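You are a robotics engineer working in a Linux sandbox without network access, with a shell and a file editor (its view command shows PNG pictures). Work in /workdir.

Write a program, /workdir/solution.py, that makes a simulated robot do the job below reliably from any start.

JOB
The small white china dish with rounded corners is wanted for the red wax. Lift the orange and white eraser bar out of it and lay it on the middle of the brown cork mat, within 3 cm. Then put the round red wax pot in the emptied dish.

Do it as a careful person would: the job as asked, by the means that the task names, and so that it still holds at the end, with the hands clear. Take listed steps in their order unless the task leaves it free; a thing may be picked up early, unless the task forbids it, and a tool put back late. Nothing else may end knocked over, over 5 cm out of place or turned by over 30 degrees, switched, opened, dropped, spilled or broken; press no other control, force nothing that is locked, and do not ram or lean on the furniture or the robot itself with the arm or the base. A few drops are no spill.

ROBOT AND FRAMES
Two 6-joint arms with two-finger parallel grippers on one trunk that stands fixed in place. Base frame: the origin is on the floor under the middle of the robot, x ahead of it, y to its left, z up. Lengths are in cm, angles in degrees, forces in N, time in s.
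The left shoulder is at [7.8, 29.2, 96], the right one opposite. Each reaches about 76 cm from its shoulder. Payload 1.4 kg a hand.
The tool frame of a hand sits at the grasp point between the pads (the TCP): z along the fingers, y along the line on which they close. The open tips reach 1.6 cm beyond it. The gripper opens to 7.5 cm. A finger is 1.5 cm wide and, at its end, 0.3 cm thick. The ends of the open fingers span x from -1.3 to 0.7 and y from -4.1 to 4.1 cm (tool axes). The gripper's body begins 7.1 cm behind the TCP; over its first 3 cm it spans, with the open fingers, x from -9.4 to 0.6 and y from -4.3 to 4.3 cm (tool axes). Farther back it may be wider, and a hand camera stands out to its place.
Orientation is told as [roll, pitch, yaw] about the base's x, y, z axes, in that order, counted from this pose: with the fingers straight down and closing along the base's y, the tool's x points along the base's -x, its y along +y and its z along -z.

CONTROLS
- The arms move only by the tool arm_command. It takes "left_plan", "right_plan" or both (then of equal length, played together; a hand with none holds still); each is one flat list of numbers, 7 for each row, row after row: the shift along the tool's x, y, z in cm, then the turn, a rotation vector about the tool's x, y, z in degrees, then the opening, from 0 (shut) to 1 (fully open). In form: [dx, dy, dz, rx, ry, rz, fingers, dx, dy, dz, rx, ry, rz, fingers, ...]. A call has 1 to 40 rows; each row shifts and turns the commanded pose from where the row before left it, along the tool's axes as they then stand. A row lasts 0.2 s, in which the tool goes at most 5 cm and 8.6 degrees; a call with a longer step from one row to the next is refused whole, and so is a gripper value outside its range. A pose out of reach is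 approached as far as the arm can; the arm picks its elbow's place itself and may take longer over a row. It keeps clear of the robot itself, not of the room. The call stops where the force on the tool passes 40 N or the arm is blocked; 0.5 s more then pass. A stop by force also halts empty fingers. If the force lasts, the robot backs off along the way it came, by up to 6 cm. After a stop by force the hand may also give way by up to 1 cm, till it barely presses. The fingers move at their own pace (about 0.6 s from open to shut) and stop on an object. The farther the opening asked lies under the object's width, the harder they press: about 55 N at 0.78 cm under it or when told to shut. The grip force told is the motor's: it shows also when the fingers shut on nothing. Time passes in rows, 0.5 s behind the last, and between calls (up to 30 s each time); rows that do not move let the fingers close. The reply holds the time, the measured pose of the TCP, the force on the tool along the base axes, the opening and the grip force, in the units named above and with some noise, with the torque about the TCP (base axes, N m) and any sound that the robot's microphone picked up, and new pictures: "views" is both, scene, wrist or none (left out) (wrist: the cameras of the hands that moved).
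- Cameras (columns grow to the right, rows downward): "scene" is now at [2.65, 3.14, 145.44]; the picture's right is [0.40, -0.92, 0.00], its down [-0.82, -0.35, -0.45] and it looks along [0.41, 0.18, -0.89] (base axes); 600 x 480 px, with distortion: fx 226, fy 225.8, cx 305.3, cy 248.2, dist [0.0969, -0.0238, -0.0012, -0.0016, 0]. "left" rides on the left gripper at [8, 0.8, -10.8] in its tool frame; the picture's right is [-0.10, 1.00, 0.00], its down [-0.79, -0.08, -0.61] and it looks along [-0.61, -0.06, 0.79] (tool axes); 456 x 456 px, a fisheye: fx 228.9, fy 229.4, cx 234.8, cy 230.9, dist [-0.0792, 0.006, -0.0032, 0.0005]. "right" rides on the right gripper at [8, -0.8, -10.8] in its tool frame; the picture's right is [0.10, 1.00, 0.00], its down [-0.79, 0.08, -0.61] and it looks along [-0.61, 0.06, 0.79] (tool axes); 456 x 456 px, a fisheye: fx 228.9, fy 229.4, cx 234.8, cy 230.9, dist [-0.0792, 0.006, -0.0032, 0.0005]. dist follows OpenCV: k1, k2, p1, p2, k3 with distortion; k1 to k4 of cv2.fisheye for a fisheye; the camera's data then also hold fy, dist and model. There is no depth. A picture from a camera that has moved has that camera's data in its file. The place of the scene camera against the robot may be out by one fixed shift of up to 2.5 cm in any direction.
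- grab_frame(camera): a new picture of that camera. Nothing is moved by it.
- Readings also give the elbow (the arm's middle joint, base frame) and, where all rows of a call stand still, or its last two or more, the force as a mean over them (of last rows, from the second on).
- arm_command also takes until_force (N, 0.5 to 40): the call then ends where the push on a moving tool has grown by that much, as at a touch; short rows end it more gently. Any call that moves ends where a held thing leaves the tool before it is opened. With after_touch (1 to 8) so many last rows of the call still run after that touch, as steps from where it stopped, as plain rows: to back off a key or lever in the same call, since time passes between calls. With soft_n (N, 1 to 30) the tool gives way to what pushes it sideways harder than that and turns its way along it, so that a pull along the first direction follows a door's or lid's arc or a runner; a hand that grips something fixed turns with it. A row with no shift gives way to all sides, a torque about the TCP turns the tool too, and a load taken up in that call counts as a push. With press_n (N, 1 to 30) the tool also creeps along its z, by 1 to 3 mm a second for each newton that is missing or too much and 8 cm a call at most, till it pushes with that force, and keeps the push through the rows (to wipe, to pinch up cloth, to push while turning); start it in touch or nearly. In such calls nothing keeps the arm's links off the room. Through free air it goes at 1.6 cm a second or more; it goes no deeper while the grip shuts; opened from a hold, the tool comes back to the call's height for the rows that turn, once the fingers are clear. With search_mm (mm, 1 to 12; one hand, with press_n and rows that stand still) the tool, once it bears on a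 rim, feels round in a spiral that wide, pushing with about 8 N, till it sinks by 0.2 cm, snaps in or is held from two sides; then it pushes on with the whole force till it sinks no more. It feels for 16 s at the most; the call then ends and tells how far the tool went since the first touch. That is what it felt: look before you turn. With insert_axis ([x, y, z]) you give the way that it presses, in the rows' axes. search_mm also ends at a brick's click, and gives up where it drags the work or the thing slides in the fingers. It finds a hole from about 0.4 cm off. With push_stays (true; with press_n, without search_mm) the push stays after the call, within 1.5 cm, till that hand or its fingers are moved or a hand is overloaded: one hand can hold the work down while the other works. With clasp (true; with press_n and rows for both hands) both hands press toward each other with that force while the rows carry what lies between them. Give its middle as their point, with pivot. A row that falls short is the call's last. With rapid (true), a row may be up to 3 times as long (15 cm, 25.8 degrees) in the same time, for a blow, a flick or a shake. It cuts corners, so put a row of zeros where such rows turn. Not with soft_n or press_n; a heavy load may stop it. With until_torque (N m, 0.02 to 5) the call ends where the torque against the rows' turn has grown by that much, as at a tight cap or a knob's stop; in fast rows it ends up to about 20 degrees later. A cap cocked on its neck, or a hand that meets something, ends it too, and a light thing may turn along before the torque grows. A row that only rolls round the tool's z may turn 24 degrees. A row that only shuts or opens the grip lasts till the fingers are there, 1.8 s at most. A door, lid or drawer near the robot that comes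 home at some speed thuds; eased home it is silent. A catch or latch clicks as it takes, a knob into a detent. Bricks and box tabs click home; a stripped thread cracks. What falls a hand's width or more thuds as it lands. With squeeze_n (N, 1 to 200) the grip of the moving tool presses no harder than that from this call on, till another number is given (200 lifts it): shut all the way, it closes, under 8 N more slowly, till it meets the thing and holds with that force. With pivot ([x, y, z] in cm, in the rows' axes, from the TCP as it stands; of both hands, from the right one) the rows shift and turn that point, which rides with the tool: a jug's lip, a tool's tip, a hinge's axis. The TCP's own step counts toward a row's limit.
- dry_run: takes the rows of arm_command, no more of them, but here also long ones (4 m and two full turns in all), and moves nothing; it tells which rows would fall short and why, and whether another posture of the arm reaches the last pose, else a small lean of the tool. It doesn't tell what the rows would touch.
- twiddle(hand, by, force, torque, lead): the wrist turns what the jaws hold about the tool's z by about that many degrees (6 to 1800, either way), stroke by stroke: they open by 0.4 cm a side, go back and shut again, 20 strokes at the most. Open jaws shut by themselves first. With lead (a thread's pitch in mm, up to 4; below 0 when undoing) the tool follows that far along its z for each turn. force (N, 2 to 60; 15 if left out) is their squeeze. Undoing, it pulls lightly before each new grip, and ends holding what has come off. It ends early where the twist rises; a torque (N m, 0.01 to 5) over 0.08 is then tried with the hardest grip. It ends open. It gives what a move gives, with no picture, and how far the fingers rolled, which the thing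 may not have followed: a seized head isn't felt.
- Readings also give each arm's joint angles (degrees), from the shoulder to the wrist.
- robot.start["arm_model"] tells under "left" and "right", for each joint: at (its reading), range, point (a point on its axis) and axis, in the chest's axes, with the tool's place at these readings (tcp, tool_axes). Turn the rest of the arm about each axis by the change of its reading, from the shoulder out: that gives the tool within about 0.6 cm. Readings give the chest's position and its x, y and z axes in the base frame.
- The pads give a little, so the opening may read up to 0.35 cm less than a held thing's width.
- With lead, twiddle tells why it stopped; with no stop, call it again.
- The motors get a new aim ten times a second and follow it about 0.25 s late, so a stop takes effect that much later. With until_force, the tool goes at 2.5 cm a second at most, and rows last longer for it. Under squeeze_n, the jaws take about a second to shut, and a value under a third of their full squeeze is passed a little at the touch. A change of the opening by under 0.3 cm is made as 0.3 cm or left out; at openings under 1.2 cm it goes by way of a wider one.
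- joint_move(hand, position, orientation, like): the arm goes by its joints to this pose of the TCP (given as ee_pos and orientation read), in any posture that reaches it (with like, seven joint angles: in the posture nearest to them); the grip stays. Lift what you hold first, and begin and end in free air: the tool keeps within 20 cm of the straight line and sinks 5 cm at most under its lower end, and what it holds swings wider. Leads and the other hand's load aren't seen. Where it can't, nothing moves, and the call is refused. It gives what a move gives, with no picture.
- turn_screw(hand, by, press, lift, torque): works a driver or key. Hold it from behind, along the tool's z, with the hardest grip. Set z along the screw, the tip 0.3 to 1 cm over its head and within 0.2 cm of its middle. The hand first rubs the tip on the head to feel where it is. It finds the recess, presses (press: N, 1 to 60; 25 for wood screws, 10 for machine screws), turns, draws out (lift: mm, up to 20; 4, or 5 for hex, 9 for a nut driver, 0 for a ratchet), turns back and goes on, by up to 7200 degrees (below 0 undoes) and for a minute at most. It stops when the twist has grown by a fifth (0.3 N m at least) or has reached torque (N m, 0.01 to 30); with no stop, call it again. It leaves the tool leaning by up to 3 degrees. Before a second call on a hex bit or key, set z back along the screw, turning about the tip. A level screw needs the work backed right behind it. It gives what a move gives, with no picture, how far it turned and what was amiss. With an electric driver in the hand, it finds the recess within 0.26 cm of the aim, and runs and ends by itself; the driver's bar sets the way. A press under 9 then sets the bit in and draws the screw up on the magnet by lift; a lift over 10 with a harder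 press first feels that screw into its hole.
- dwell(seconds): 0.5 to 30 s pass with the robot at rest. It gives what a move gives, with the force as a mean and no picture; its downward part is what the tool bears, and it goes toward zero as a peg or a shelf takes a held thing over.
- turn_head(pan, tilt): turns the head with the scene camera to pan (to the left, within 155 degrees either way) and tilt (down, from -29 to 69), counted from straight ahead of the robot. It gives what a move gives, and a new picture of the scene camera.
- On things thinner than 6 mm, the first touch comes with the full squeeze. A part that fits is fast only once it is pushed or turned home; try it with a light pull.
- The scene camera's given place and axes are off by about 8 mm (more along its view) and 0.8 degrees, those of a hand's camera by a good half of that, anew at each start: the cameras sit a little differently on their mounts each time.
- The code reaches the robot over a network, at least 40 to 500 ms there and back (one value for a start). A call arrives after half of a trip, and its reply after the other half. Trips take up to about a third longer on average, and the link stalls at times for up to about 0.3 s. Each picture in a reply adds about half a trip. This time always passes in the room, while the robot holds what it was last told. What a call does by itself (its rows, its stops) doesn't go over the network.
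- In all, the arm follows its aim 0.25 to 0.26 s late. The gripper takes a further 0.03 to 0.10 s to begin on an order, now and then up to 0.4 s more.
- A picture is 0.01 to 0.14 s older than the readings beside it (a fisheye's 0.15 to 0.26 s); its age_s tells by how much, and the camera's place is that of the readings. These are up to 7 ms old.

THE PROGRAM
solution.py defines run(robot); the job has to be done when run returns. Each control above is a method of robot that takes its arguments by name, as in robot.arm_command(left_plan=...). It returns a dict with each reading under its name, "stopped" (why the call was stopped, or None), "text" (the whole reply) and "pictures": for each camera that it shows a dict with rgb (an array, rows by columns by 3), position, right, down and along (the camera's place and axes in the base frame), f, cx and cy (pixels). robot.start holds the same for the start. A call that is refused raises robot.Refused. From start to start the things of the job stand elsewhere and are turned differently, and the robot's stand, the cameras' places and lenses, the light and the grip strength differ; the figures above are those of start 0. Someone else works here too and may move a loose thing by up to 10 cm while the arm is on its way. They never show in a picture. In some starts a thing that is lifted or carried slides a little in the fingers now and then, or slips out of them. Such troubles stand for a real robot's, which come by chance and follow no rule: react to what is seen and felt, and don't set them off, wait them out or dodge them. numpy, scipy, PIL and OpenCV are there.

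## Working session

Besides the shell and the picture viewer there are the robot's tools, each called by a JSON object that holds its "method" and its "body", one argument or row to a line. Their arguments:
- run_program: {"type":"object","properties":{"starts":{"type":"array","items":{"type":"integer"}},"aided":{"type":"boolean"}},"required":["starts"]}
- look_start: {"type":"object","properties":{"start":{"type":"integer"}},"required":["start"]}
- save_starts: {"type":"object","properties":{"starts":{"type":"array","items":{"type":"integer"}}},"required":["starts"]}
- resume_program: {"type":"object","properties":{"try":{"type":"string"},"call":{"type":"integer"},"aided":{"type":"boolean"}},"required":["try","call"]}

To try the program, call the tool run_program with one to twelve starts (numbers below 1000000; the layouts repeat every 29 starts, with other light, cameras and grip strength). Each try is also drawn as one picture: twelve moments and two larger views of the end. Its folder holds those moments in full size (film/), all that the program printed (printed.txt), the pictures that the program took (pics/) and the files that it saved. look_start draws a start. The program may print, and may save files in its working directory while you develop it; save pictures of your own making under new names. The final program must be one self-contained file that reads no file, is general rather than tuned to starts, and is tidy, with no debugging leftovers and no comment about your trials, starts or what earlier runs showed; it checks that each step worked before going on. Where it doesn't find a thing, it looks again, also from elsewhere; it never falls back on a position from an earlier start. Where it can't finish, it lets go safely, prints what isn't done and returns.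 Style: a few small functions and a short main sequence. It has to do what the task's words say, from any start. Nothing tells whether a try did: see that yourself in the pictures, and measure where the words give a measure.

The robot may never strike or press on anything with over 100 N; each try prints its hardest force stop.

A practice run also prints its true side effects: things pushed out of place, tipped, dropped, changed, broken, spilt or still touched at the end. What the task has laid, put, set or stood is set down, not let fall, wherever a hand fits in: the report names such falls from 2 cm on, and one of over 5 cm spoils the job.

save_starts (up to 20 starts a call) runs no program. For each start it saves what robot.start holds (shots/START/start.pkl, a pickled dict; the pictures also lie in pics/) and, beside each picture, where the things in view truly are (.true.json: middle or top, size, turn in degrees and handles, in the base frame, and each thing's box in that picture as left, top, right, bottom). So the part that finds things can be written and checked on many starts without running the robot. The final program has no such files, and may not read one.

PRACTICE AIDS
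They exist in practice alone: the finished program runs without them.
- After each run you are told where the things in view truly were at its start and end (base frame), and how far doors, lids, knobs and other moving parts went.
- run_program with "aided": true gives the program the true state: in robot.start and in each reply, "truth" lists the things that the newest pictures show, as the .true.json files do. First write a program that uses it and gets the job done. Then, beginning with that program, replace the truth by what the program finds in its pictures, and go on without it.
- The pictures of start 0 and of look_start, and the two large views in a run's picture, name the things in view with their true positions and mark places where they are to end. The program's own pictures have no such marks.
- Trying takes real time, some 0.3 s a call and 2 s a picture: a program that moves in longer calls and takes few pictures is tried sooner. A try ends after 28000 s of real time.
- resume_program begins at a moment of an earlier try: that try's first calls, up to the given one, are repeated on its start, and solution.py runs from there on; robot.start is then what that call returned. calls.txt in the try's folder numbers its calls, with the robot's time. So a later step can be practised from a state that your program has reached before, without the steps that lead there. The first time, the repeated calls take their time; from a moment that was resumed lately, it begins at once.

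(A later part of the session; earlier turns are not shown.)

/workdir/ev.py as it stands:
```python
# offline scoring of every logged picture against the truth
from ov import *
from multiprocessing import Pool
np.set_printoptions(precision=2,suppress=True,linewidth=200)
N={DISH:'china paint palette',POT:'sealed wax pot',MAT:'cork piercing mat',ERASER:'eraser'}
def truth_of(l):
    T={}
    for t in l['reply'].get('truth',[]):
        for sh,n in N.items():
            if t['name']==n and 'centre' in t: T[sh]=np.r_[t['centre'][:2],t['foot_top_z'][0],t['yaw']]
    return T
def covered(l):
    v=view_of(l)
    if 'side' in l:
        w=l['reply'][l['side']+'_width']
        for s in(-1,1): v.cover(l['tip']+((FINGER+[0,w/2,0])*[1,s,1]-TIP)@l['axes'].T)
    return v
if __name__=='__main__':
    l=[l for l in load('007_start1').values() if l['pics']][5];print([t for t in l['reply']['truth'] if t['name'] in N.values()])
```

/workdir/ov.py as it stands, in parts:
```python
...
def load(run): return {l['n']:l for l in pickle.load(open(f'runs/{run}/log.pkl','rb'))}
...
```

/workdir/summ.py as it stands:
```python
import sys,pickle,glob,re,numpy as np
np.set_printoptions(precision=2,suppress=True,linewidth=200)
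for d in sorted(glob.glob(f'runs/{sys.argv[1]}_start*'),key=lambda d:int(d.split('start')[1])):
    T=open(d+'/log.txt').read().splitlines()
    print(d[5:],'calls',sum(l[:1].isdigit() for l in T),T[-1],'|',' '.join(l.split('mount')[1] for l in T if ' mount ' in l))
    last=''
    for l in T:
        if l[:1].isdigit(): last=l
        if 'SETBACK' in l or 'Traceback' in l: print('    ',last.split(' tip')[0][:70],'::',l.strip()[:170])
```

{"method": "run_program", "body": {
  "starts": [7,12,15,16,17,18,19,20,21,22,23,24],
  "aided": true
}}

```text
start 7: the program ran to its end; ended at 154 s after 127 calls; force stops 0; side effects: none; picture: runs/009_start7/film.png
truly, at the start (base frame, cm): eraser middle [52.0, -8.8, 77.0], turned -45.0 degrees; cork piercing mat top [47.7, 8.1, 76.6], turned -47.0 degrees; sealed wax pot middle [60.7, -1.5, 76.9], turned -125.0 degrees; paint palette top [52.0, -8.8, 76.4], turned -45.0 degrees; china paint palette middle [52.0, -8.8, 77.0], turned -45.0 degrees; cork piercing mat middle [47.7, 8.1, 76.3], turned -45.0 degrees; box front flap middle [68.4, 4.0, 78.4], turned to 12.0 degrees (shut 90.0, open 0.0)
truly, at the end (base frame, cm): eraser middle [47.5, 8.2, 77.2], turned 45.0 degrees; cork piercing mat top [47.7, 8.1, 76.6], turned -47.0 degrees; sealed wax pot middle [51.9, -8.9, 77.3], turned -102.0 degrees; paint palette top [52.0, -8.8, 76.4], turned -45.0 degrees; gift card blank middle [37.4, 54.5, 76.0], turned -44.0 degrees; gift card blank middle [42.5, 50.0, 76.0], turned -41.0 degrees; gift card blank middle [32.9, 59.6, 76.0], turned -48.0 degrees; gift card blank middle [27.8, 64.1, 76.0], turned -43.0 degrees; ink mixing tile middle [49.9, 60.5, 76.3], turned -43.0 degrees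; greeting card front middle [39.2, 71.8, 78.1], turned to 32.0 degrees (shut 0.0, open 180.0); wet wipe pack middle [61.5, 44.3, 77.0]; folded greeting card middle [39.6, 71.4, 76.0], turned -42.0 degrees; paper scrap middle [63.4, 36.8, 76.1], its own corners [[62.4, 36.6, 76.3], [63.5, 35.8, 76.1], [64.5, 37.1, 76.2], [63.4, 37.9, 76.1]], 100% lying open; spray bottle cap middle [69.1, 37.7, 86.6], turned 105.0 degrees; spray button middle [69.1, 37.7, 86.8], slid to -0.0 (shut 0.0, open 0.6); cork piercing mat middle [47.7, 8.1, 76.3], turned -45.0 degrees
truly, parts that move: box front flap turns from 90 (shut) to 0 (open) degrees: 12 at the start, 12 to 12 on the way, 12 at the end; greeting card front turns from 0 (shut) to 180 (open) degrees: 32 at the start, 32 to 32 on the way, 32 at the end; spray button slides from 0 (shut) to 6 (open) mm: -0 at the start, -0 to -0 on the way, -0 at the end; box bottom flap turns from 90 (shut) to 0 (open) degrees: 6.7 at the start, 6.7 to 6.7 on the way, 6.7 at the end; box top flap turns from 90 (shut) to 0 (open) degrees: 22 at the start, 22 to 22 on the way, 22 at the end; flowered closing flap turns from 90 (shut) to 0 (open) degrees: 57 at the start, 57 to 57 on the way, 57 at the end
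Trying again: the wax pot has moved.

start 12: the program ran to its end; ended at 141 s after 115 calls; force stops 0; side effects: none; picture: runs/009_start12/film.png
truly, at the start (base frame, cm): eraser middle [48.4, -5.3, 77.0], turned -45.0 degrees; cork piercing mat top [44.2, 11.7, 76.6], turned -47.0 degrees; sealed wax pot middle [47.2, -14.6, 76.9], turned -167.0 degrees; paint palette top [48.4, -5.3, 76.4], turned -45.0 degrees; cork piercing mat middle [44.2, 11.7, 76.3], turned -45.0 degrees; china paint palette middle [48.4, -5.3, 77.0], turned -45.0 degrees; box front flap middle [64.9, 7.6, 78.4], turned to 12.0 degrees (shut 90.0, open 0.0); box bottom flap middle [69.3, 11.8, 76.7], turned to 6.7 degrees (shut 90.0, open 0.0)
truly, at the end (base frame, cm): eraser middle [44.4, 11.6, 77.2], turned -45.0 degrees; cork piercing mat top [44.2, 11.7, 76.6], turned -47.0 degrees; sealed wax pot middle [48.4, -5.0, 77.3], turned -144.0 degrees; paint palette top [48.3, -5.2, 76.4], turned -46.0 degrees; gift card blank middle [39.0, 53.5, 76.0], turned -41.0 degrees; gift card blank middle [33.9, 58.1, 76.0], turned -44.0 degrees; gift card blank middle [29.3, 63.1, 76.0], turned -48.0 degrees; wet wipe pack middle [58.0, 47.8, 77.0]; cork piercing mat middle [44.2, 11.7, 76.3], turned -45.0 degrees; ink mixing tile middle [46.3, 64.0, 76.3], turned -43.0 degrees; spray bottle cap middle [65.6, 41.2, 86.6], turned 105.0 degrees; small spray bottle middle [65.6, 41.2, 81.0], turned 105.0 degrees; china paint palette middle [48.3, -5.2, 77.0], turned -46.0 degrees
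truly, parts that move: box front flap turns from 90 (shut) to 0 (open) degrees: 12 at the start, 12 to 12 on the way, 12 at the end; box bottom flap turns from 90 (shut) to 0 (open) degrees: 6.7 at the start, 6.7 to 6.7 on the way, 6.7 at the end; greeting card front turns from 0 (shut) to 180 (open) degrees: 32 at the start, 32 to 32 on the way, 32 at the end; box top flap turns from 90 (shut) to 0 (open) degrees: 22 at the start, 22 to 22 on the way, 22 at the end; spray button slides from 0 (shut) to 6 (open) mm: -0 at the start, -0 to -0 on the way, -0 at the end; flowered closing flap turns from 90 (shut) to 0 (open) degrees: 57 at the start, 57 to 57 on the way, 57 at the end

start 15: the program ran to its end; ended at 149 s after 109 calls; force stops 0; side effects: none; picture: runs/009_start15/film.png
truly, at the start (base frame, cm): eraser middle [48.4, -5.3, 77.0], turned -45.0 degrees; cork piercing mat top [44.2, 11.7, 76.6], turned -47.0 degrees; sealed wax pot middle [56.1, -2.1, 76.9], turned -43.0 degrees; paint palette top [48.4, -5.3, 76.4], turned -45.0 degrees; cork piercing mat middle [44.2, 11.7, 76.3], turned -45.0 degrees; china paint palette middle [48.4, -5.3, 77.0], turned -45.0 degrees; box front flap middle [64.9, 7.6, 78.4], turned to 12.0 degrees (shut 90.0, open 0.0); box bottom flap middle [69.3, 11.8, 76.7], turned to 6.7 degrees (shut 90.0, open 0.0); spray bottle cap middle [65.6, 41.2, 86.6], turned 105.0 degrees; box cover middle [73.9, 16.1, 76.5], turned -47.0 degrees; small spray bottle middle [65.6, 41.2, 81.0], turned 105.0 degrees; wet wipe pack middle [58.0, 47.8, 77.0]; gift card blank middle [39.0, 53.5, 76.0], turned -41.0 degrees; cutting mat middle [77.8, 14.1, 76.1], turned -45.0 degrees
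truly, at the end (base frame, cm): eraser middle [44.2, 11.7, 77.2], turned -45.0 degrees; cork piercing mat top [44.2, 11.7, 76.6], turned -47.0 degrees; sealed wax pot middle [48.2, -5.3, 77.3], turned -34.0 degrees; paint palette top [48.2, -5.1, 76.4], turned -46.0 degrees; gift card blank middle [39.0, 53.5, 76.0], turned -41.0 degrees; gift card blank middle [33.9, 58.1, 76.0], turned -44.0 degrees; gift card blank middle [29.3, 63.1, 76.0], turned -48.0 degrees; wet wipe pack middle [58.0, 47.8, 77.0]; ink mixing tile middle [46.3, 64.0, 76.3], turned -43.0 degrees; cork piercing mat middle [44.2, 11.7, 76.3], turned -45.0 degrees; spray bottle cap middle [65.6, 41.2, 86.6], turned 105.0 degrees; small spray bottle middle [65.6, 41.2, 81.0], turned 105.0 degrees; china paint palette middle [48.2, -5.1, 77.0], turned -46.0 degrees
truly, parts that move: box front flap turns from 90 (shut) to 0 (open) degrees: 12 at the start, 12 to 12 on the way, 12 at the end; box bottom flap turns from 90 (shut) to 0 (open) degrees: 6.7 at the start, 6.7 to 6.7 on the way, 6.7 at the end; greeting card front turns from 0 (shut) to 180 (open) degrees: 32 at the start, 32 to 32 on the way, 32 at the end; box top flap turns from 90 (shut) to 0 (open) degrees: 22 at the start, 22 to 22 on the way, 22 at the end; spray button slides from 0 (shut) to 6 (open) mm: -0 at the start, -0 to -0 on the way, -0 at the end; flowered closing flap turns from 90 (shut) to 0 (open) degrees: 57 at the start, 57 to 57 on the way, 57 at the end

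start 16: the program ran to its end; ended at 147 s after 110 calls; force stops 0; side effects: none; picture: runs/009_start16/film.png
truly, at the start (base frame, cm): eraser middle [44.9, -8.8, 77.0], turned -45.0 degrees; cork piercing mat top [40.7, 8.1, 76.6], turned -47.0 degrees; sealed wax pot middle [56.9, -6.0, 76.9], turned -117.0 degrees; paint palette top [44.9, -8.8, 76.4], turned -45.0 degrees; china paint palette middle [44.9, -8.8, 77.0], turned -45.0 degrees; cork piercing mat middle [40.7, 8.1, 76.3], turned -45.0 degrees; box front flap middle [61.4, 4.0, 78.4], turned to 12.0 degrees (shut 90.0, open 0.0); box bottom flap middle [65.8, 8.2, 76.7], turned to 6.7 degrees (shut 90.0, open 0.0); spray bottle cap middle [62.1, 37.7, 86.6], turned 105.0 degrees; spray button middle [62.1, 37.7, 86.8], slid to -0.0 (shut 0.0, open 0.6); box cover middle [70.4, 12.6, 76.5], turned -47.0 degrees; small spray bottle middle [62.1, 37.7, 81.0], turned 105.0 degrees
truly, at the end (base frame, cm): eraser middle [40.6, 8.0, 77.2], turned -46.0 degrees; cork piercing mat top [40.7, 8.1, 76.6], turned -47.0 degrees; sealed wax pot middle [44.6, -8.7, 77.3], turned -104.0 degrees; paint palette top [44.8, -8.7, 76.4], turned -46.0 degrees; gift card blank middle [35.4, 50.0, 76.0], turned -41.0 degrees; gift card blank middle [30.3, 54.5, 76.0], turned -44.0 degrees; gift card blank middle [25.8, 59.6, 76.0], turned -48.0 degrees; ink mixing tile middle [42.8, 60.5, 76.3], turned -43.0 degrees; wet wipe pack middle [54.4, 44.3, 77.0]; gift card blank middle [20.7, 64.1, 76.0], turned -43.0 degrees; spray bottle cap middle [62.1, 37.7, 86.6], turned 105.0 degrees; small spray bottle middle [62.1, 37.7, 81.0], turned 105.0 degrees; greeting card front middle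 [32.1, 71.8, 78.1], turned to 32.0 degrees (shut 0.0, open 180.0); folded greeting card middle [32.5, 71.4, 76.0], turned -42.0 degrees; cork piercing mat middle [40.7, 8.1, 76.3], turned -45.0 degrees; china paint palette middle [44.8, -8.7, 77.0], turned -46.0 degrees
truly, parts that move: box front flap turns from 90 (shut) to 0 (open) degrees: 12 at the start, 12 to 12 on the way, 12 at the end; box bottom flap turns from 90 (shut) to 0 (open) degrees: 6.7 at the start, 6.7 to 6.7 on the way, 6.7 at the end; spray button slides from 0 (shut) to 6 (open) mm: -0 at the start, -0 to -0 on the way, -0 at the end; greeting card front turns from 0 (shut) to 180 (open) degrees: 32 at the start, 32 to 32 on the way, 32 at the end; box top flap turns from 90 (shut) to 0 (open) degrees: 22 at the start, 22 to 22 on the way, 22 at the end; flowered closing flap turns from 90 (shut) to 0 (open) degrees: 57 at the start, 57 to 57 on the way, 57 at the end

start 17: the program ran to its end; ended at 154 s after 111 calls; force stops 0; side effects: none; picture: runs/009_start17/film.png
truly, at the start (base frame, cm): eraser middle [44.9, -1.7, 77.0], turned -45.0 degrees; cork piercing mat top [40.7, 15.2, 76.6], turned -47.0 degrees; sealed wax pot middle [55.6, -1.3, 76.9], turned 72.0 degrees; paint palette top [44.9, -1.7, 76.4], turned -45.0 degrees; cork piercing mat middle [40.7, 15.2, 76.3], turned -45.0 degrees; china paint palette middle [44.9, -1.7, 77.0], turned -45.0 degrees; box front flap middle [61.4, 11.1, 78.4], turned to 12.0 degrees (shut 90.0, open 0.0); box bottom flap middle [65.8, 15.3, 76.7], turned to 6.7 degrees (shut 90.0, open 0.0); paper scrap middle [56.3, 43.9, 76.1], its own corners [[55.3, 43.7, 76.3], [56.4, 42.9, 76.1], [57.4,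 44.2, 76.2], [56.3, 45.0, 76.1]], 100% lying open; spray bottle cap middle [62.0, 44.8, 86.6], turned 105.0 degrees; spray button middle [62.0, 44.8, 86.8], slid to -0.0 (shut 0.0, open 0.6); box cover middle [70.4, 19.7, 76.5], turned -47.0 degrees; small spray bottle middle [62.0, 44.8, 81.0], turned 105.0 degrees; wet wipe pack middle [54.4, 51.4, 77.0]; cutting mat middle [74.2, 17.7, 76.1], turned -45.0 degrees; box top flap middle [74.9, 23.9, 77.1], turned to 22.0 degrees (shut 90.0, open 0.0)
truly, at the end (base frame, cm): eraser middle [40.7, 15.1, 77.2], turned -45.0 degrees; cork piercing mat top [40.7, 15.2, 76.6], turned -47.0 degrees; sealed wax pot middle [44.8, -1.8, 77.3], turned 84.0 degrees; paint palette top [45.0, -1.8, 76.4], turned -45.0 degrees; gift card blank middle [35.4, 57.1, 76.0], turned -41.0 degrees; gift card blank middle [30.3, 61.6, 76.0], turned -44.0 degrees; cork piercing mat middle [40.7, 15.2, 76.3], turned -45.0 degrees; wet wipe pack middle [54.4, 51.4, 77.0]; paper scrap middle [56.3, 43.9, 76.1], its own corners [[55.3, 43.7, 76.3], [56.4, 42.9, 76.1], [57.4, 44.2, 76.2], [56.3, 45.0, 76.1]], 100% lying open; spray bottle cap middle [62.0, 44.8, 86.6], turned 105.0 degrees; spray button middle [62.0, 44.8, 86.8], slid to -0.0 (shut 0.0, open 0.6); ink mixing tile middle [42.8, 67.5, 76.3], turned -43.0 degrees; small spray bottle middle [62.0, 44.8, 81.0], turned 105.0 degrees; word sticker middle [63.4, 53.1, 77.4], turned -64.0 degrees; word sticker middle [65.3, 49.2, 77.3], turned -64.0 degrees
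truly, parts that move: box front flap turns from 90 (shut) to 0 (open) degrees: 12 at the start, 12 to 12 on the way, 12 at the end; box bottom flap turns from 90 (shut) to 0 (open) degrees: 6.7 at the start, 6.7 to 6.7 on the way, 6.7 at the end; spray button slides from 0 (shut) to 6 (open) mm: -0 at the start, -0 to -0 on the way, -0 at the end; box top flap turns from 90 (shut) to 0 (open) degrees: 22 at the start, 22 to 22 on the way, 22 at the end; flowered closing flap turns from 90 (shut) to 0 (open) degrees: 57 at the start, 57 to 57 on the way, 57 at the end

start 18: the program ran to its end; ended at 164 s after 118 calls; force stops 0; side effects: none; picture: runs/009_start18/film.png
truly, at the start (base frame, cm): eraser middle [52.0, -1.7, 77.0], turned -45.0 degrees; cork piercing mat top [47.7, 15.2, 76.6], turned -47.0 degrees; sealed wax pot middle [60.0, -5.1, 76.9], turned -167.0 degrees; paint palette top [52.0, -1.7, 76.4], turned -45.0 degrees; cork piercing mat middle [47.7, 15.2, 76.3], turned -45.0 degrees; china paint palette middle [52.0, -1.7, 77.0], turned -45.0 degrees; box front flap middle [68.4, 11.1, 78.4], turned to 12.0 degrees (shut 90.0, open 0.0); box bottom flap middle [72.9, 15.3, 76.7], turned to 6.7 degrees (shut 90.0, open 0.0); gift card blank middle [42.5, 57.1, 76.0], turned -41.0 degrees
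truly, at the end (base frame, cm): eraser middle [47.6, 15.2, 77.2], turned -45.0 degrees; cork piercing mat top [47.7, 15.2, 76.6], turned -47.0 degrees; sealed wax pot middle [52.0, -1.5, 77.3], turned -141.0 degrees; paint palette top [51.9, -1.6, 76.4], turned -46.0 degrees; gift card blank middle [42.5, 57.1, 76.0], turned -41.0 degrees; gift card blank middle [37.4, 61.6, 76.0], turned -44.0 degrees; gift card blank middle [32.9, 66.7, 76.0], turned -48.0 degrees; cork piercing mat middle [47.7, 15.2, 76.3], turned -45.0 degrees; wet wipe pack middle [61.5, 51.4, 77.0]; ink mixing tile middle [49.8, 67.5, 76.3], turned -43.0 degrees; spray bottle cap middle [69.1, 44.8, 86.6], turned 105.0 degrees; small spray bottle middle [69.1, 44.8, 81.0], turned 105.0 degrees
truly, parts that move: box front flap turns from 90 (shut) to 0 (open) degrees: 12 at the start, 12 to 12 on the way, 12 at the end; box bottom flap turns from 90 (shut) to 0 (open) degrees: 6.7 at the start, 6.7 to 6.7 on the way, 6.7 at the end; box top flap turns from 90 (shut) to 0 (open) degrees: 22 at the start, 22 to 22 on the way, 22 at the end; flowered closing flap turns from 90 (shut) to 0 (open) degrees: 57 at the start, 57 to 57 on the way, 57 at the end; spray button slides from 0 (shut) to 6 (open) mm: -0 at the start, -0 to -0 on the way, -0 at the end

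start 19: the program ran to its end; ended at 133 s after 115 calls; force stops 0; side effects: none; picture: runs/009_start19/film.png
truly, at the start (base frame, cm): eraser middle [52.0, -8.8, 77.0], turned -45.0 degrees; cork piercing mat top [47.7, 8.1, 76.6], turned -47.0 degrees; sealed wax pot middle [61.8, -18.5, 76.9], turned -165.0 degrees; paint palette top [52.0, -8.8, 76.4], turned -45.0 degrees; cork piercing mat middle [47.7, 8.1, 76.3], turned -45.0 degrees; china paint palette middle [52.0, -8.8, 77.0], turned -45.0 degrees; box front flap middle [68.4, 4.0, 78.4], turned to 12.0 degrees (shut 90.0, open 0.0); gift card blank middle [42.5, 50.0, 76.0], turned -41.0 degrees
truly, at the end (base frame, cm): eraser middle [47.7, 8.1, 77.2], turned 45.0 degrees; cork piercing mat top [47.7, 8.1, 76.6], turned -47.0 degrees; sealed wax pot middle [52.0, -8.9, 77.3], turned -131.0 degrees; paint palette top [52.0, -8.8, 76.4], turned -45.0 degrees; gift card blank middle [37.4, 54.5, 76.0], turned -44.0 degrees; gift card blank middle [42.5, 50.0, 76.0], turned -41.0 degrees; gift card blank middle [32.9, 59.6, 76.0], turned -48.0 degrees; gift card blank middle [27.8, 64.1, 76.0], turned -43.0 degrees; ink mixing tile middle [49.9, 60.5, 76.3], turned -43.0 degrees; wet wipe pack middle [61.5, 44.3, 77.0]; folded greeting card middle [39.6, 71.4, 76.0], turned -42.0 degrees; paper scrap middle [63.4, 36.8, 76.1], its own corners [[62.4, 36.6, 76.3], [63.5, 35.8, 76.1], [64.5, 37.1, 76.2], [63.4, 37.9, 76.1]], 100% lying open; spray bottle cap middle [69.1, 37.7, 86.6], turned 105.0 degrees; spray button middle [69.1, 37.7, 86.8], slid to -0.0 (shut 0.0, open 0.6); cork piercing mat middle [47.7, 8.1, 76.3], turned -45.0 degrees; china paint palette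 middle [52.0, -8.8, 77.0], turned -45.0 degrees
truly, parts that move: box front flap turns from 90 (shut) to 0 (open) degrees: 12 at the start, 12 to 12 on the way, 12 at the end; greeting card front turns from 0 (shut) to 180 (open) degrees: 32 at the start, 32 to 32 on the way, 32 at the end; box bottom flap turns from 90 (shut) to 0 (open) degrees: 6.7 at the start, 6.7 to 6.7 on the way, 6.7 at the end; box top flap turns from 90 (shut) to 0 (open) degrees: 22 at the start, 22 to 22 on the way, 22 at the end; spray button slides from 0 (shut) to 6 (open) mm: -0 at the start, -0 to -0 on the way, -0 at the end

start 20: the program ran to its end; ended at 222 s after 154 calls; force stops 0; side effects: none; picture: runs/009_start20/film.png
truly, at the start (base frame, cm): eraser middle [48.4, -5.3, 77.0], turned -45.0 degrees; cork piercing mat top [44.2, 11.7, 76.6], turned -47.0 degrees; sealed wax pot middle [57.1, -25.2, 76.9], turned 127.0 degrees; paint palette top [48.4, -5.3, 76.4], turned -45.0 degrees; cork piercing mat middle [44.2, 11.7, 76.3], turned -45.0 degrees; china paint palette middle [48.4, -5.3, 77.0], turned -45.0 degrees; box front flap middle [64.9, 7.6, 78.4], turned to 12.0 degrees (shut 90.0, open 0.0); box bottom flap middle [69.3, 11.8, 76.7], turned to 6.7 degrees (shut 90.0, open 0.0); spray bottle cap middle [65.6, 41.2, 86.6], turned 105.0 degrees; box cover middle [73.9, 16.1, 76.5], turned -47.0 degrees; small spray bottle middle [65.6, 41.2, 81.0], turned 105.0 degrees; wet wipe pack middle [58.0, 47.8, 77.0]; gift card blank middle [39.0, 53.5, 76.0], turned -41.0 degrees; cutting mat middle [77.8, 14.1, 76.1], turned -45.0 degrees
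truly, at the end (base frame, cm): eraser middle [44.2, 11.8, 77.2], turned -45.0 degrees; cork piercing mat top [44.2, 11.7, 76.6], turned -47.0 degrees; sealed wax pot middle [48.1, -5.0, 77.3], turned 175.0 degrees; paint palette top [48.4, -5.3, 76.4], turned -45.0 degrees; gift card blank middle [39.0, 53.5, 76.0], turned -41.0 degrees; gift card blank middle [33.9, 58.1, 76.0], turned -44.0 degrees; gift card blank middle [29.3, 63.1, 76.0], turned -48.0 degrees; gift card blank middle [24.3, 67.7, 76.0], turned -43.0 degrees; wet wipe pack middle [58.0, 47.8, 77.0]; ink mixing tile middle [46.3, 64.0, 76.3], turned -43.0 degrees; cork piercing mat middle [44.2, 11.7, 76.3], turned -45.0 degrees; spray bottle cap middle [65.6, 41.2, 86.6], turned 105.0 degrees; small spray bottle middle [65.6, 41.2, 81.0], turned 105.0 degrees; china paint palette middle [48.4, -5.3, 77.0], turned -45.0 degrees
truly, parts that move: box front flap turns from 90 (shut) to 0 (open) degrees: 12 at the start, 12 to 12 on the way, 12 at the end; box bottom flap turns from 90 (shut) to 0 (open) degrees: 6.7 at the start, 6.7 to 6.7 on the way, 6.7 at the end; greeting card front turns from 0 (shut) to 180 (open) degrees: 32 at the start, 32 to 32 on the way, 32 at the end; box top flap turns from 90 (shut) to 0 (open) degrees: 22 at the start, 22 to 22 on the way, 22 at the end; spray button slides from 0 (shut) to 6 (open) mm: -0 at the start, -0 to -0 on the way, -0 at the end; flowered closing flap turns from 90 (shut) to 0 (open) degrees: 57 at the start, 57 to 57 on the way, 57 at the end; tool case flap turns from 0 (shut) to 170 (open) degrees: -0 at the start, -0 to -0 on the way, -0 at the end
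Trying again: the wax pot is not in sight.

start 21: the program ran to its end; ended at 156 s after 131 calls; force stops 0; side effects: none; picture: runs/009_start21/film.png
truly, at the start (base frame, cm): eraser middle [48.4, -5.3, 77.0], turned -45.0 degrees; cork piercing mat top [44.2, 11.7, 76.6], turned -47.0 degrees; sealed wax pot middle [51.8, -22.5, 76.9], turned -65.0 degrees; paint palette top [48.4, -5.3, 76.4], turned -45.0 degrees; cork piercing mat middle [44.2, 11.7, 76.3], turned -45.0 degrees; china paint palette middle [48.4, -5.3, 77.0], turned -45.0 degrees; box front flap middle [64.9, 7.6, 78.4], turned to 12.0 degrees (shut 90.0, open 0.0); box bottom flap middle [69.3, 11.8, 76.7], turned to 6.7 degrees (shut 90.0, open 0.0)
truly, at the end (base frame, cm): eraser middle [44.2, 11.7, 77.2], turned -45.0 degrees; cork piercing mat top [44.2, 11.7, 76.6], turned -47.0 degrees; sealed wax pot middle [48.3, -5.1, 77.3], turned -35.0 degrees; paint palette top [48.3, -5.2, 76.4], turned -45.0 degrees; gift card blank middle [39.0, 53.5, 76.0], turned -41.0 degrees; gift card blank middle [33.9, 58.1, 76.0], turned -44.0 degrees; gift card blank middle [29.3, 63.1, 76.0], turned -48.0 degrees; gift card blank middle [24.3, 67.7, 76.0], turned -43.0 degrees; wet wipe pack middle [58.0, 47.8, 77.0]; ink mixing tile middle [46.3, 64.0, 76.3], turned -43.0 degrees; cork piercing mat middle [44.2, 11.7, 76.3], turned -45.0 degrees; spray bottle cap middle [65.6, 41.2, 86.6], turned 105.0 degrees; small spray bottle middle [65.6, 41.2, 81.0], turned 105.0 degrees; greeting card front middle [35.6, 75.3, 78.1], turned to 32.0 degrees (shut 0.0, open 180.0); folded greeting card middle [36.1, 75.0, 76.0], turned -42.0 degrees; china paint palette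 middle [48.3, -5.2, 77.0], turned -45.0 degrees
truly, parts that move: box front flap turns from 90 (shut) to 0 (open) degrees: 12 at the start, 12 to 12 on the way, 12 at the end; box bottom flap turns from 90 (shut) to 0 (open) degrees: 6.7 at the start, 6.7 to 6.7 on the way, 6.7 at the end; greeting card front turns from 0 (shut) to 180 (open) degrees: 32 at the start, 32 to 32 on the way, 32 at the end; box top flap turns from 90 (shut) to 0 (open) degrees: 22 at the start, 22 to 22 on the way, 22 at the end; spray button slides from 0 (shut) to 6 (open) mm: -0 at the start, -0 to -0 on the way, -0 at the end; flowered closing flap turns from 90 (shut) to 0 (open) degrees: 57 at the start, 57 to 57 on the way, 57 at the end

start 22: the program ran to its end; ended at 140 s after 108 calls; force stops 0; side effects: none; picture: runs/009_start22/film.png
truly, at the start (base frame, cm): eraser middle [41.4, -5.3, 77.0], turned -45.0 degrees; cork piercing mat top [37.1, 11.7, 76.6], turned -47.0 degrees; sealed wax pot middle [49.4, -10.5, 76.9], turned -115.0 degrees; paint palette top [41.4, -5.3, 76.4], turned -45.0 degrees; cork piercing mat middle [37.1, 11.7, 76.3], turned -45.0 degrees; china paint palette middle [41.4, -5.3, 77.0], turned -45.0 degrees; box front flap middle [57.8, 7.6, 78.4], turned to 12.0 degrees (shut 90.0, open 0.0); box bottom flap middle [62.3, 11.8, 76.7], turned to 6.7 degrees (shut 90.0, open 0.0); box cover middle [66.9, 16.1, 76.5], turned -47.0 degrees; spray bottle cap middle [58.5, 41.2, 86.6], turned 105.0 degrees; paper scrap middle [52.8, 40.4, 76.1], its own corners [[51.8, 40.2, 76.3], [52.9, 39.3, 76.1], [53.8, 40.6, 76.2], [52.7, 41.4, 76.1]], 100% lying open; spray button middle [58.5, 41.2, 86.8], slid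 to -0.0 (shut 0.0, open 0.6); small spray bottle middle [58.5, 41.2, 81.0], turned 105.0 degrees; cutting mat middle [70.7, 14.1, 76.1], turned -45.0 degrees; desk pad middle [72.0, 14.2, 76.3], turned -46.0 degrees; box top flap middle [71.4, 20.4, 77.1], turned to 22.0 degrees (shut 90.0, open 0.0)
truly, at the end (base frame, cm): eraser middle [37.0, 11.6, 77.2], turned -44.0 degrees; cork piercing mat top [37.1, 11.7, 76.6], turned -47.0 degrees; sealed wax pot middle [41.1, -5.6, 77.3], turned -90.0 degrees; paint palette top [41.4, -5.3, 76.4], turned -45.0 degrees; gift card blank middle [31.9, 53.5, 76.0], turned -41.0 degrees; gift card blank middle [26.8, 58.1, 76.0], turned -44.0 degrees; wet wipe pack middle [50.9, 47.8, 77.0]; spray bottle cap middle [58.5, 41.2, 86.6], turned 105.0 degrees; spray button middle [58.5, 41.2, 86.8], slid to -0.0 (shut 0.0, open 0.6); paper scrap middle [52.8, 40.4, 76.1], its own corners [[51.8, 40.2, 76.3], [52.9, 39.3, 76.1], [53.8, 40.6, 76.2], [52.7, 41.4, 76.1]], 100% lying open; ink mixing tile middle [39.2, 64.0, 76.3], turned -43.0 degrees; small spray bottle middle [58.5, 41.2, 81.0], turned 105.0 degrees; cork piercing mat middle [37.1, 11.7, 76.3], turned -45.0 degrees; word sticker middle [59.9, 49.5, 77.4], turned -64.0 degrees; word sticker middle [61.8, 45.6, 77.3], turned -64.0 degrees; word sticker middle [62.7, 50.1, 79.0], turned -64.0 degrees
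truly, parts that move: box front flap turns from 90 (shut) to 0 (open) degrees: 12 at the start, 12 to 12 on the way, 12 at the end; box bottom flap turns from 90 (shut) to 0 (open) degrees: 6.7 at the start, 6.7 to 6.7 on the way, 6.7 at the end; spray button slides from 0 (shut) to 6 (open) mm: -0 at the start, -0 to -0 on the way, -0 at the end; box top flap turns from 90 (shut) to 0 (open) degrees: 22 at the start, 22 to 22 on the way, 22 at the end; flowered closing flap turns from 90 (shut) to 0 (open) degrees: 57 at the start, 57 to 57 on the way, 57 at the end

start 23: the program ran to its end; ended at 157 s after 103 calls; force stops 0; side effects: none; picture: runs/009_start23/film.png
truly, at the start (base frame, cm): eraser middle [52.0, -1.7, 77.0], turned -45.0 degrees; cork piercing mat top [47.7, 15.2, 76.6], turned -47.0 degrees; sealed wax pot middle [51.3, -15.0, 76.9], turned -23.0 degrees; paint palette top [52.0, -1.7, 76.4], turned -45.0 degrees; cork piercing mat middle [47.7, 15.2, 76.3], turned -45.0 degrees; china paint palette middle [52.0, -1.7, 77.0], turned -45.0 degrees; box front flap middle [68.4, 11.1, 78.4], turned to 12.0 degrees (shut 90.0, open 0.0)
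truly, at the end (base frame, cm): eraser middle [47.9, 15.2, 77.2], turned -45.0 degrees; cork piercing mat top [47.7, 15.2, 76.6], turned -47.0 degrees; sealed wax pot middle [51.9, -1.6, 77.3], turned 1.0 degrees; paint palette top [51.9, -1.7, 76.4], turned -45.0 degrees; gift card blank middle [42.5, 57.1, 76.0], turned -41.0 degrees; gift card blank middle [37.4, 61.6, 76.0], turned -44.0 degrees; gift card blank middle [32.9, 66.7, 76.0], turned -48.0 degrees; cork piercing mat middle [47.7, 15.2, 76.3], turned -45.0 degrees; wet wipe pack middle [61.5, 51.4, 77.0]; ink mixing tile middle [49.8, 67.5, 76.3], turned -43.0 degrees; spray bottle cap middle [69.1, 44.8, 86.6], turned 105.0 degrees
truly, parts that move: box front flap turns from 90 (shut) to 0 (open) degrees: 12 at the start, 12 to 12 on the way, 12 at the end; box bottom flap turns from 90 (shut) to 0 (open) degrees: 6.7 at the start, 6.7 to 6.7 on the way, 6.7 at the end; box top flap turns from 90 (shut) to 0 (open) degrees: 22 at the start, 22 to 22 on the way, 22 at the end; flowered closing flap turns from 90 (shut) to 0 (open) degrees: 57 at the start, 57 to 57 on the way, 57 at the end; spray button slides from 0 (shut) to 6 (open) mm: -0 at the start, -0 to -0 on the way, -0 at the end

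start 24: the program ran to its end; ended at 214 s after 187 calls; force stops 0; side effects: none; picture: runs/009_start24/film.png
truly, at the start (base frame, cm): eraser middle [44.9, -8.8, 77.0], turned -45.0 degrees; cork piercing mat top [40.7, 8.1, 76.6], turned -47.0 degrees; sealed wax pot middle [57.7, -12.9, 76.9], turned -166.0 degrees; paint palette top [44.9, -8.8, 76.4], turned -45.0 degrees; cork piercing mat middle [40.7, 8.1, 76.3], turned -45.0 degrees; china paint palette middle [44.9, -8.8, 77.0], turned -45.0 degrees; box front flap middle [61.4, 4.0, 78.4], turned to 12.0 degrees (shut 90.0, open 0.0)
truly, at the end (base frame, cm): eraser middle [40.6, 8.2, 77.2], turned 46.0 degrees; cork piercing mat top [40.7, 8.1, 76.6], turned -47.0 degrees; sealed wax pot middle [44.8, -8.7, 77.3], turned -103.0 degrees; paint palette top [44.8, -8.8, 76.4], turned -45.0 degrees; gift card blank middle [35.4, 50.0, 76.0], turned -41.0 degrees; gift card blank middle [30.3, 54.5, 76.0], turned -44.0 degrees; gift card blank middle [25.8, 59.6, 76.0], turned -48.0 degrees; ink mixing tile middle [42.8, 60.5, 76.3], turned -43.0 degrees; wet wipe pack middle [54.4, 44.3, 77.0]; gift card blank middle [20.7, 64.1, 76.0], turned -43.0 degrees; spray bottle cap middle [62.1, 37.7, 86.6], turned 105.0 degrees; paper scrap middle [56.4, 36.8, 76.1], its own corners [[55.3, 36.6, 76.3], [56.4, 35.8, 76.1], [57.4, 37.1, 76.2], [56.3, 37.9, 76.1]], 100% lying open; small spray bottle middle [62.1, 37.7, 81.0], turned 105.0 degrees; greeting card front middle [32.1, 71.8, 78.1], turned to 32.0 degrees (shut 0.0, open 180.0); folded greeting card middle [32.5, 71.4, 76.0], turned -42.0 degrees; cork piercing mat middle [40.7, 8.1, 76.3], turned -45.0 degrees
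truly, parts that move: box front flap turns from 90 (shut) to 0 (open) degrees: 12 at the start, 12 to 12 on the way, 12 at the end; greeting card front turns from 0 (shut) to 180 (open) degrees: 32 at the start, 32 to 32 on the way, 32 at the end; box bottom flap turns from 90 (shut) to 0 (open) degrees: 6.7 at the start, 6.7 to 6.7 on the way, 6.7 at the end; box top flap turns from 90 (shut) to 0 (open) degrees: 22 at the start, 22 to 22 on the way, 22 at the end
Trying again: the right hand was stopped: stopped in row 2 (right hand): the held thing left the tool; the commanded pose is now the measured one.
Trying again: the right hand was stopped: stopped in row 1 (right hand): the held thing left the tool; the commanded pose is now the measured one.
Trying again: the right hand was stopped: stopped in row 8 (right hand): the held thing left the tool; the commanded pose is now the measured one.
```

```bash
cd /workdir && python summ.py 009; cat > trk.py <<'E'
# truth of the job's things whenever it changes
from ev import *
for run in sys.argv[1:]:
    last={}
    for n,l in load(run).items():
        for t in l['reply'].get('truth',[]):
            if t['name'] in N.values() and 'centre' in t:
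                cur=np.r_[t['centre'],t['yaw']/10]
                if t['name'] not in last or np.abs(cur-last[t['name']]).max()>0.25:
                    if t['name'] in last: print(n,l['where'][:28],t['name'][-8:],t['centre'],t['yaw'],t['foot_top_z'],{k:v for k,v in t.items() if 'tilt' in k or 'tip' in k})
                    last[t['name']]=cur
E
python trk.py 009_start24; grep -n -B7 -A14 SETBACK runs/009_start24/log.txt | cut -d- -f2- | cut -c1-128
```

```text
009_start7 calls 127 cpu 7.5 |  [-0.34 0.20 0.61]  [-0.01 0.49 0.13]
     82 t102.1 r pick>steer>aim>sight>look :: SETBACK the wax pot has moved
009_start12 calls 115 cpu 6.6 |  [0.78 -0.53 -0.33]  [0.20 0.48 -0.23]
009_start15 calls 109 cpu 6.6 |  [-0.29 -0.07 0.58]  [0.44 0.26 -0.85]
009_start16 calls 110 cpu 5.6 |  [-0.01 0.26 -0.09]  [0.03 0.09 0.01]
009_start17 calls 111 cpu 7.6 |  [-0.09 -0.20 -0.40]  [0.06 -0.07 -0.03]
009_start18 calls 118 cpu 7.8 |  [0.03 -0.01 0.66]  [-0.21 -0.29 0.49]
009_start19 calls 115 cpu 8.3 |  [0.65 -0.29 -1.05]  [-0.62 -0.37 0.43]
009_start20 calls 154 cpu 7.2 |  [0.39 0.24 -0.59]
     99 t141.7 r pick>steer>aim>sight>look :: SETBACK the wax pot is not in sight
     129 t184.2 r put>steer>aim>sight>look :: SETBACK the dish is not in sight
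009_start21 calls 131 cpu 7.7 |  [-0.04 -0.57 0.06]  [-0.36 -0.26 0.33]
009_start22 calls 108 cpu 6.3 |  [-0.11 -0.27 -0.50]  [0.09 0.08 -0.68]
009_start23 calls 103 cpu 6.0 |  [-0.02 0.42 0.29]  [0.33 0.72 -0.71]
009_start24 calls 187 cpu 8.6 |  [0.16 -0.15 0.25]  [-0.28 -0.12 0.05]
     46 t60.6 r put>travel>rise :: SETBACK the right hand was stopped: stopped in row 2 (right hand): the held thing left the tool; the commanded pose is now the measured one
     111 t128.9 r put>travel :: SETBACK the right hand was stopped: stopped in row 1 (right hand): the held thing left the tool; the commanded pose is now the measured one
     139 t157.6 r put>travel :: SETBACK the right hand was stopped: stopped in row 8 (right hand): the held thing left the tool; the commanded pose is now the measured one
45 put>travel>rise eraser [44.7, -8.9, 77.6] -45.0 [77.0, 78.2] {'tilt': 1}
46 put>travel>rise eraser [44.8, -8.9, 77.0] -61.0 [76.4, 77.6] {'tilt': 0}
71 put>travel>rise eraser [44.7, -9.0, 77.6] -62.0 [77.0, 78.2] {'tilt': 0}
72 put>travel>rise eraser [44.6, -9.0, 79.2] -62.0 [78.6, 79.8] {'tilt': 1}
73 put>travel>rise eraser [44.9, -8.8, 79.9] -62.0 [79.3, 80.5] {'tilt': 1}
74 put>travel eraser [41.4, 8.9, 81.3] 46.0 [80.5, 82.0] {'tilt': 3}
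76 put>steer>travel eraser [40.7, 8.3, 81.2] 45.0 [80.6, 81.8] {'tilt': 0}
78 put>steer>sink eraser [40.8, 8.4, 80.5] 46.0 [79.9, 81.1] {'tilt': 0}
79 put>steer>sink eraser [40.5, 8.2, 79.7] 46.0 [79.1, 80.3] {'tilt': 0}
80 put>steer>sink eraser [40.6, 8.2, 79.4] 46.0 [78.8, 80.0] {'tilt': 0}
82 put>steer>sink eraser [40.7, 8.3, 78.3] 46.0 [77.8, 78.9] {'tilt': 0}
83 put>steer>sink eraser [40.6, 8.2, 77.6] 46.0 [77.0, 78.2] {'tilt': 0}
84 put>steer>sink eraser [40.6, 8.2, 77.2] 46.0 [76.6, 77.8] {'tilt': 0}
107 pick>grip  wax pot [57.6, -12.6, 76.9] -167.0 [76.0, 77.8] {'tilt': 0}
109 put>travel>rise  wax pot [57.3, -12.8, 78.0] -168.0 [77.0, 79.0] {'tilt': 3}
110 put>travel>rise  wax pot [57.7, -12.6, 79.1] -168.0 [78.0, 80.1] {'tilt': 4}
111 put>travel  wax pot [57.8, -12.5, 76.9] -162.0 [76.0, 77.7] {'tilt': 0}
136 put>travel>rise  wax pot [58.0, -12.4, 77.9] -162.0 [77.0, 78.8] {'tilt': 1}
137 put>travel>rise  wax pot [57.2, -12.7, 78.7] -162.0 [77.7, 79.7] {'tilt': 2}
138 put>travel>rise  wax pot [58.1, -12.4, 80.7] -162.0 [79.8, 81.6] {'tilt': 1}
139 put>travel  wax pot [51.5, -11.8, 76.9] -148.0 [76.0, 77.7] {'tilt': 0}
163 put>travel>rise  wax pot [51.6, -11.6, 78.0] -148.0 [77.1, 78.9] {'tilt': 1}
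164 put>travel>rise  wax pot [50.9, -11.8, 78.7] -148.0 [77.7, 79.7] {'tilt': 2}
165 put>travel>rise  wax pot [51.6, -11.6, 80.5] -148.0 [79.5, 81.4] {'tilt': 2}
166 put>travel  wax pot [45.2, -8.6, 80.8] -104.0 [79.9, 81.7] {'tilt': 1}
168 put>steer>travel  wax pot [44.8, -8.7, 80.7] -103.0 [79.8, 81.6] {'tilt': 1}
171 put>steer>sink  wax pot [44.9, -8.7, 80.0] -103.0 [79.1, 80.9] {'tilt': 1}
173 put>steer>sink  wax pot [45.0, -8.7, 79.7] -102.0 [78.8, 80.6] {'tilt': 1}
175 put>steer>sink  wax pot [44.9, -8.7, 78.8] -102.0 [77.8, 79.7] {'tilt': 1}
176 put>steer>sink  wax pot [44.8, -8.7, 77.9] -102.0 [77.0, 78.8] {'tilt': 1}
177 put>steer>sink  wax pot [44.8, -8.8, 77.3] -102.0 [76.4, 78.2] {'tilt': 1}
      find eraser ok 0.99/0.58 [44.77 -8.99 76.38 314 0 -0] [0.16 -2.12 -3.24] n 5
41 t53.5 r pick>steer>sink tip [44.80 -9.01 78.02] miss [0.03 -0.03 -0.05] yaw -46 lean 20 w 3.4 g 0.0 F [-1.   0.3  1.7] 
42 t54.5 r pick>steer>sink tip [44.83 -9.00 77.28] miss [0.06 -0.02 0.06] yaw -46 lean 20 w 3.4 g 0.0 F [0.  0.3 1.8] 
43 t55.3 r pick>steer>sink tip [44.75 -8.95 76.92] miss [-0.02 0.03 0.02] yaw -46 lean 20 w 3.4 g 0.1 F [ 0.2 -1.   1.9] 
44 t57.3 r pick>grip tip [44.65 -8.92 76.73]  yaw -46 lean 20 w 2.15 g 18.1 F [-0.1 -0.2  1.9] 
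45 t58.3 r put>travel>rise tip [44.47 -9.09 77.38] miss [-0.53 -0.36 -0.95] yaw -46 lean 20 w 2.15 g 18.3 F [-1.9 -0.6 -1.7] 
46 t60.6 r put>travel>rise tip [44.76 -8.88 79.48] miss [0.11 0.04 -0.21] yaw -46 lean 20 w 0.0 g 30.5 F [-0.6 -0.2  0. ] STOP s
69:   SETBACK the right hand was stopped: stopped in row 2 (right hand): the held thing left the tool; the commanded pose is now
47 t62.0 r recover>let_go>release>grip tip [44.73 -8.91 79.49]  yaw -46 lean 20 w 1.0 g 0.0 F [ 0.4  0.4 -0.1] 
48 t62.8 r recover>let_go>release>rise tip [44.90 -8.76 80.63] miss [-0.18 -0.04 -0.46] yaw -46 lean 20 w 1.0 g 0.0 F [ 2.6  0.5
49 t63.8 r recover>let_go>release>rise tip [44.61 -9.00 83.38] miss [-0.12 -0.08 -0.31] yaw -46 lean 20 w 1.0 g 0.1 F [-0.7 -0.4
50 t64.6 r recover>let_go>release>rise tip [44.85 -8.86 83.83] miss [0.12 0.05 0.14] yaw -46 lean 20 w 1.0 g 0.0 F [-0.5  0.5 -1
51 t65.4 r recover>search>travel tip [44.85 -8.85 83.83] miss [0.00 0.01 0.00] yaw -46 lean 20 w 1.0 g 0.0 F [-0.1 -0.6 -1.4] 
52 t66.2 r recover>search>sight>look tip [44.86 -8.85 83.84]  yaw -46 lean 20 w 1.0 g 0.0 F [ 0.2 -0.5 -0.9] 
      find dish ok 0.99/0.70 [44.87 -9.06 76.00 134 -0 0] [0.10 -2.24 -3.60] n 11
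      find eraser ok 1.00/0.61 [44.74 -9.13 76.40 298 0 -0] [0.09 -2.31 -3.65] n 5
53 t67.7 r hover>travel tip [44.70 -9.06 83.92] miss [-0.05 0.07 0.15] yaw -61 lean 20 w 3.4 g 0.0 F [ 3.4  1.5 -1.6] 
54 t68.5 r sight>look tip [44.68 -9.05 83.91]  yaw -61 lean 20 w 3.4 g 0.1 F [-0.7  0.1 -0.8] 
      find dish ok 1.00/0.73 [44.94 -9.24 76.00 133 0 -0] [0.12 -2.26 -3.47] n 13
      find eraser ok 1.00/0.66 [44.86 -9.33 76.39 298 0 -0] [0.12 -2.39 -3.51] n 5
55 t69.6 r pick>steer>aim>sight>look tip [44.69 -9.05 83.94]  yaw -61 lean 20 w 3.4 g 0.0 F [ 0.   0.4 -0.5] 
      find dish ok 1.00/0.71 [44.93 -9.22 76.00 134 0 0] [0.13 -2.18 -3.36] n 17
-
105 t122.4 r pick>steer>sink tip [57.73 -13.08 76.98] miss [0.05 -0.03 0.04] yaw 20 lean 26 w 6.22 g 0.2 F [-0.8  0.   1.5] 
106 t123.2 r pick>steer>sink tip [57.72 -13.04 76.59] miss [0.04 0.01 0.01] yaw 20 lean 26 w 6.22 g 0.0 F [1.4 1.7 1.4] 
107 t125.4 r pick>grip tip [57.69 -12.98 76.40]  yaw 20 lean 26 w 4.2 g 18.4 F [-5.7 -1.5  1.1] 
108 t126.4 r put>travel>rise tip [57.62 -12.87 77.32] miss [-0.45 -0.02 -0.68] yaw 20 lean 25 w 4.28 g 0.1 F [-11.2  -2.5  -0.1]
109 t127.4 r put>travel>rise tip [57.36 -13.09 78.42] miss [-0.33 -0.11 -1.32] yaw 20 lean 24 w 4.17 g 20.9 F [ 0.2 -0.3 -3. ] 
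110 t128.2 r put>travel>rise tip [57.77 -12.99 79.96] miss [0.09 -0.02 0.17] yaw 20 lean 24 w 4.28 g 0.2 F [ 0.2  0.7 -1.5] 
111 t128.9 r put>travel tip [57.81 -12.91 80.34] miss [13.02 -3.96 0.38] yaw 20 lean 24 w 2.2 g 0.1 F [ 1.2  0.6 -0.4] STOP stop
160:   SETBACK the right hand was stopped: stopped in row 1 (right hand): the held thing left the tool; the commanded pose is no
112 t130.1 r recover>let_go>release>grip tip [57.78 -12.89 80.31]  yaw 20 lean 24 w 3.1 g 0.1 F [-3.  -0.4  0.7] 
113 t130.9 r recover>let_go>release>rise tip [58.18 -12.88 81.79] miss [0.03 -0.11 -0.12] yaw 20 lean 24 w 3.1 g 0.1 F [-2.7 -1.
114 t131.7 r recover>let_go>release>rise tip [57.35 -12.96 82.17] miss [-0.42 -0.07 -1.57] yaw 20 lean 23 w 3.1 g 0.0 F [ 6.6  1
115 t132.5 r recover>let_go>release>rise tip [58.01 -12.77 84.69] miss [0.23 0.12 0.97] yaw 20 lean 24 w 3.1 g 0.0 F [-3.8 -1.1 
116 t133.3 r recover>search>travel tip [58.05 -12.80 84.72] miss [0.04 -0.03 0.22] yaw 20 lean 24 w 3.1 g 0.1 F [-3.7 -1.1 -0.8]
117 t134.1 r recover>search>sight>look tip [58.05 -12.80 84.72]  yaw 20 lean 24 w 3.1 g 0.0 F [-4.1 -2.3 -0.3] 
      find wax pot ok 0.92/0.00 [57.95 -12.70 76.00 8 0 0] [0.01 -0.56 -3.64] n 4
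118 t135.6 r hover>travel tip [57.84 -12.83 83.60] miss [-0.12 -0.13 -0.90] yaw 20 lean 25 w 6.2 g 0.0 F [ 7.   0.8 -0.1] 
119 t136.3 r sight>look tip [57.84 -12.83 83.61]  yaw 20 lean 25 w 6.2 g 0.0 F [ 6.3  2.3 -0.1] 
      find wax pot ok 0.93/0.00 [57.94 -12.61 76.00 21 -0 0] [0.04 -0.77 -3.60] n 4
120 t137.3 r pick>steer>aim>sight>look tip [57.83 -12.83 83.64]  yaw 20 lean 25 w 6.2 g 0.0 F [ 6.6  1.6 -0.3] 
      find wax pot ok 0.95/0.00 [57.93 -12.52 76.00 31 0 -0] [0.07 -0.19 -3.30] n 4
121 t138.2 r pick>steer>travel tip [58.01 -12.53 83.93] miss [0.07 -0.00 0.26] yaw 20 lean 27 w 6.2 g 0.1 F [-0.9 -0.1  0.1] 
122 t139.0 r pick>steer>aim>sight>look tip [58.00 -12.49 83.95]  yaw 20 lean 27 w 6.2 g 0.0 F [ 5.4  1.8 -0.2] 
-
133 t149.6 r pick>steer>sink tip [57.81 -12.86 77.07] miss [-0.06 0.01 -0.00] yaw 20 lean 28 w 6.2 g 0.0 F [0.4 1.6 2.1] 
134 t150.4 r pick>steer>sink tip [57.78 -12.93 76.45] miss [-0.08 -0.06 -0.13] yaw 20 lean 28 w 6.2 g 0.0 F [-1.9  0.9  2.7] 
135 t152.6 r pick>grip tip [57.79 -12.93 76.44]  yaw 20 lean 28 w 4.22 g 19.7 F [-3.  -0.9  1.4] 
136 t153.6 r put>travel>rise tip [57.97 -12.88 77.50] miss [-0.19 -0.07 -0.55] yaw 20 lean 27 w 4.22 g 19.0 F [-11.1  -3.5   0.7
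137 t154.7 r put>travel>rise tip [57.24 -13.17 78.44] miss [-0.55 -0.23 -1.33] yaw 20 lean 26 w 4.22 g 18.7 F [ 9.9  4.  -2.1] 
138 t155.7 r put>travel>rise tip [58.11 -12.83 80.35] miss [0.33 0.10 0.52] yaw 20 lean 27 w 4.22 g 19.4 F [-2.2 -1.1 -1.8] 
139 t157.6 r put>travel tip [48.71 -10.31 80.21] miss [3.92 -1.36 -0.14] yaw 37 lean 26 w 3.12 g 0.2 F [ 0.8  0.4 -1.6] STOP sto
195:   SETBACK the right hand was stopped: stopped in row 8 (right hand): the held thing left the tool; the commanded pose is no
140 t158.8 r recover>let_go>release>grip tip [48.70 -10.33 80.17]  yaw 37 lean 26 w 4.08 g 0.1 F [ 2.   0.5 -0.2] 
141 t159.6 r recover>let_go>release>rise tip [48.63 -10.36 80.92] miss [-0.43 -0.20 -0.85] yaw 37 lean 25 w 4.08 g 0.0 F [-0.1  
142 t160.4 r recover>let_go>release>rise tip [48.93 -10.31 83.81] miss [0.23 0.02 0.07] yaw 37 lean 25 w 4.08 g 0.0 F [-1.2  0.3
143 t161.2 r recover>search>travel tip [48.93 -10.31 83.81] miss [0.00 0.00 0.00] yaw 37 lean 25 w 4.08 g 0.0 F [ 0.4  1.  -1.7]
144 t161.9 r recover>search>sight>look tip [48.94 -10.31 83.81]  yaw 37 lean 25 w 4.08 g 0.0 F [ 0.3  0.3 -1.9] 
      find dish ok 0.99/0.72 [44.92 -9.05 76.00 135 -0 -0] [0.14 -1.00 -2.89] n 17
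      find wax pot ok 0.97/0.04 [51.57 -11.96 75.99 1 0 -0] [0.15 -0.95 -2.96] n 4
145 t164.2 r hover>travel tip [51.65 -11.63 85.02] miss [0.08 0.34 1.24] yaw 1 lean 15 w 6.17 g 0.2 F [ 0.2  0.  -0.1] 
146 t165.0 r sight>look tip [51.64 -11.64 85.00]  yaw 1 lean 15 w 6.17 g 0.0 F [-2.6 -0.9  0.4] 
      find dish ok 0.94/0.55 [44.88 -9.13 76.00 135 -0 -0] [0.09 -1.75 -2.69] n 11
      find wax pot ok 0.93/0.00 [51.48 -12.12 76.00 1 0 -0] [0.09 -1.58 -2.84] n 4
147 t166.1 r pick>steer>aim>sight>look tip [51.64 -11.65 84.93]  yaw 1 lean 15 w 6.17 g 0.0 F [-3.5 -1.6 -0.3] 
      find dish ok 0.96/0.55 [44.84 -9.19 76.00 135 -0 -0] [0.09 -2.11 -2.48] n 15
      find wax pot ok 0.93/0.00 [51.46 -12.18 76.00 1 0 -0] [0.10 -1.99 -2.72] n 4
```

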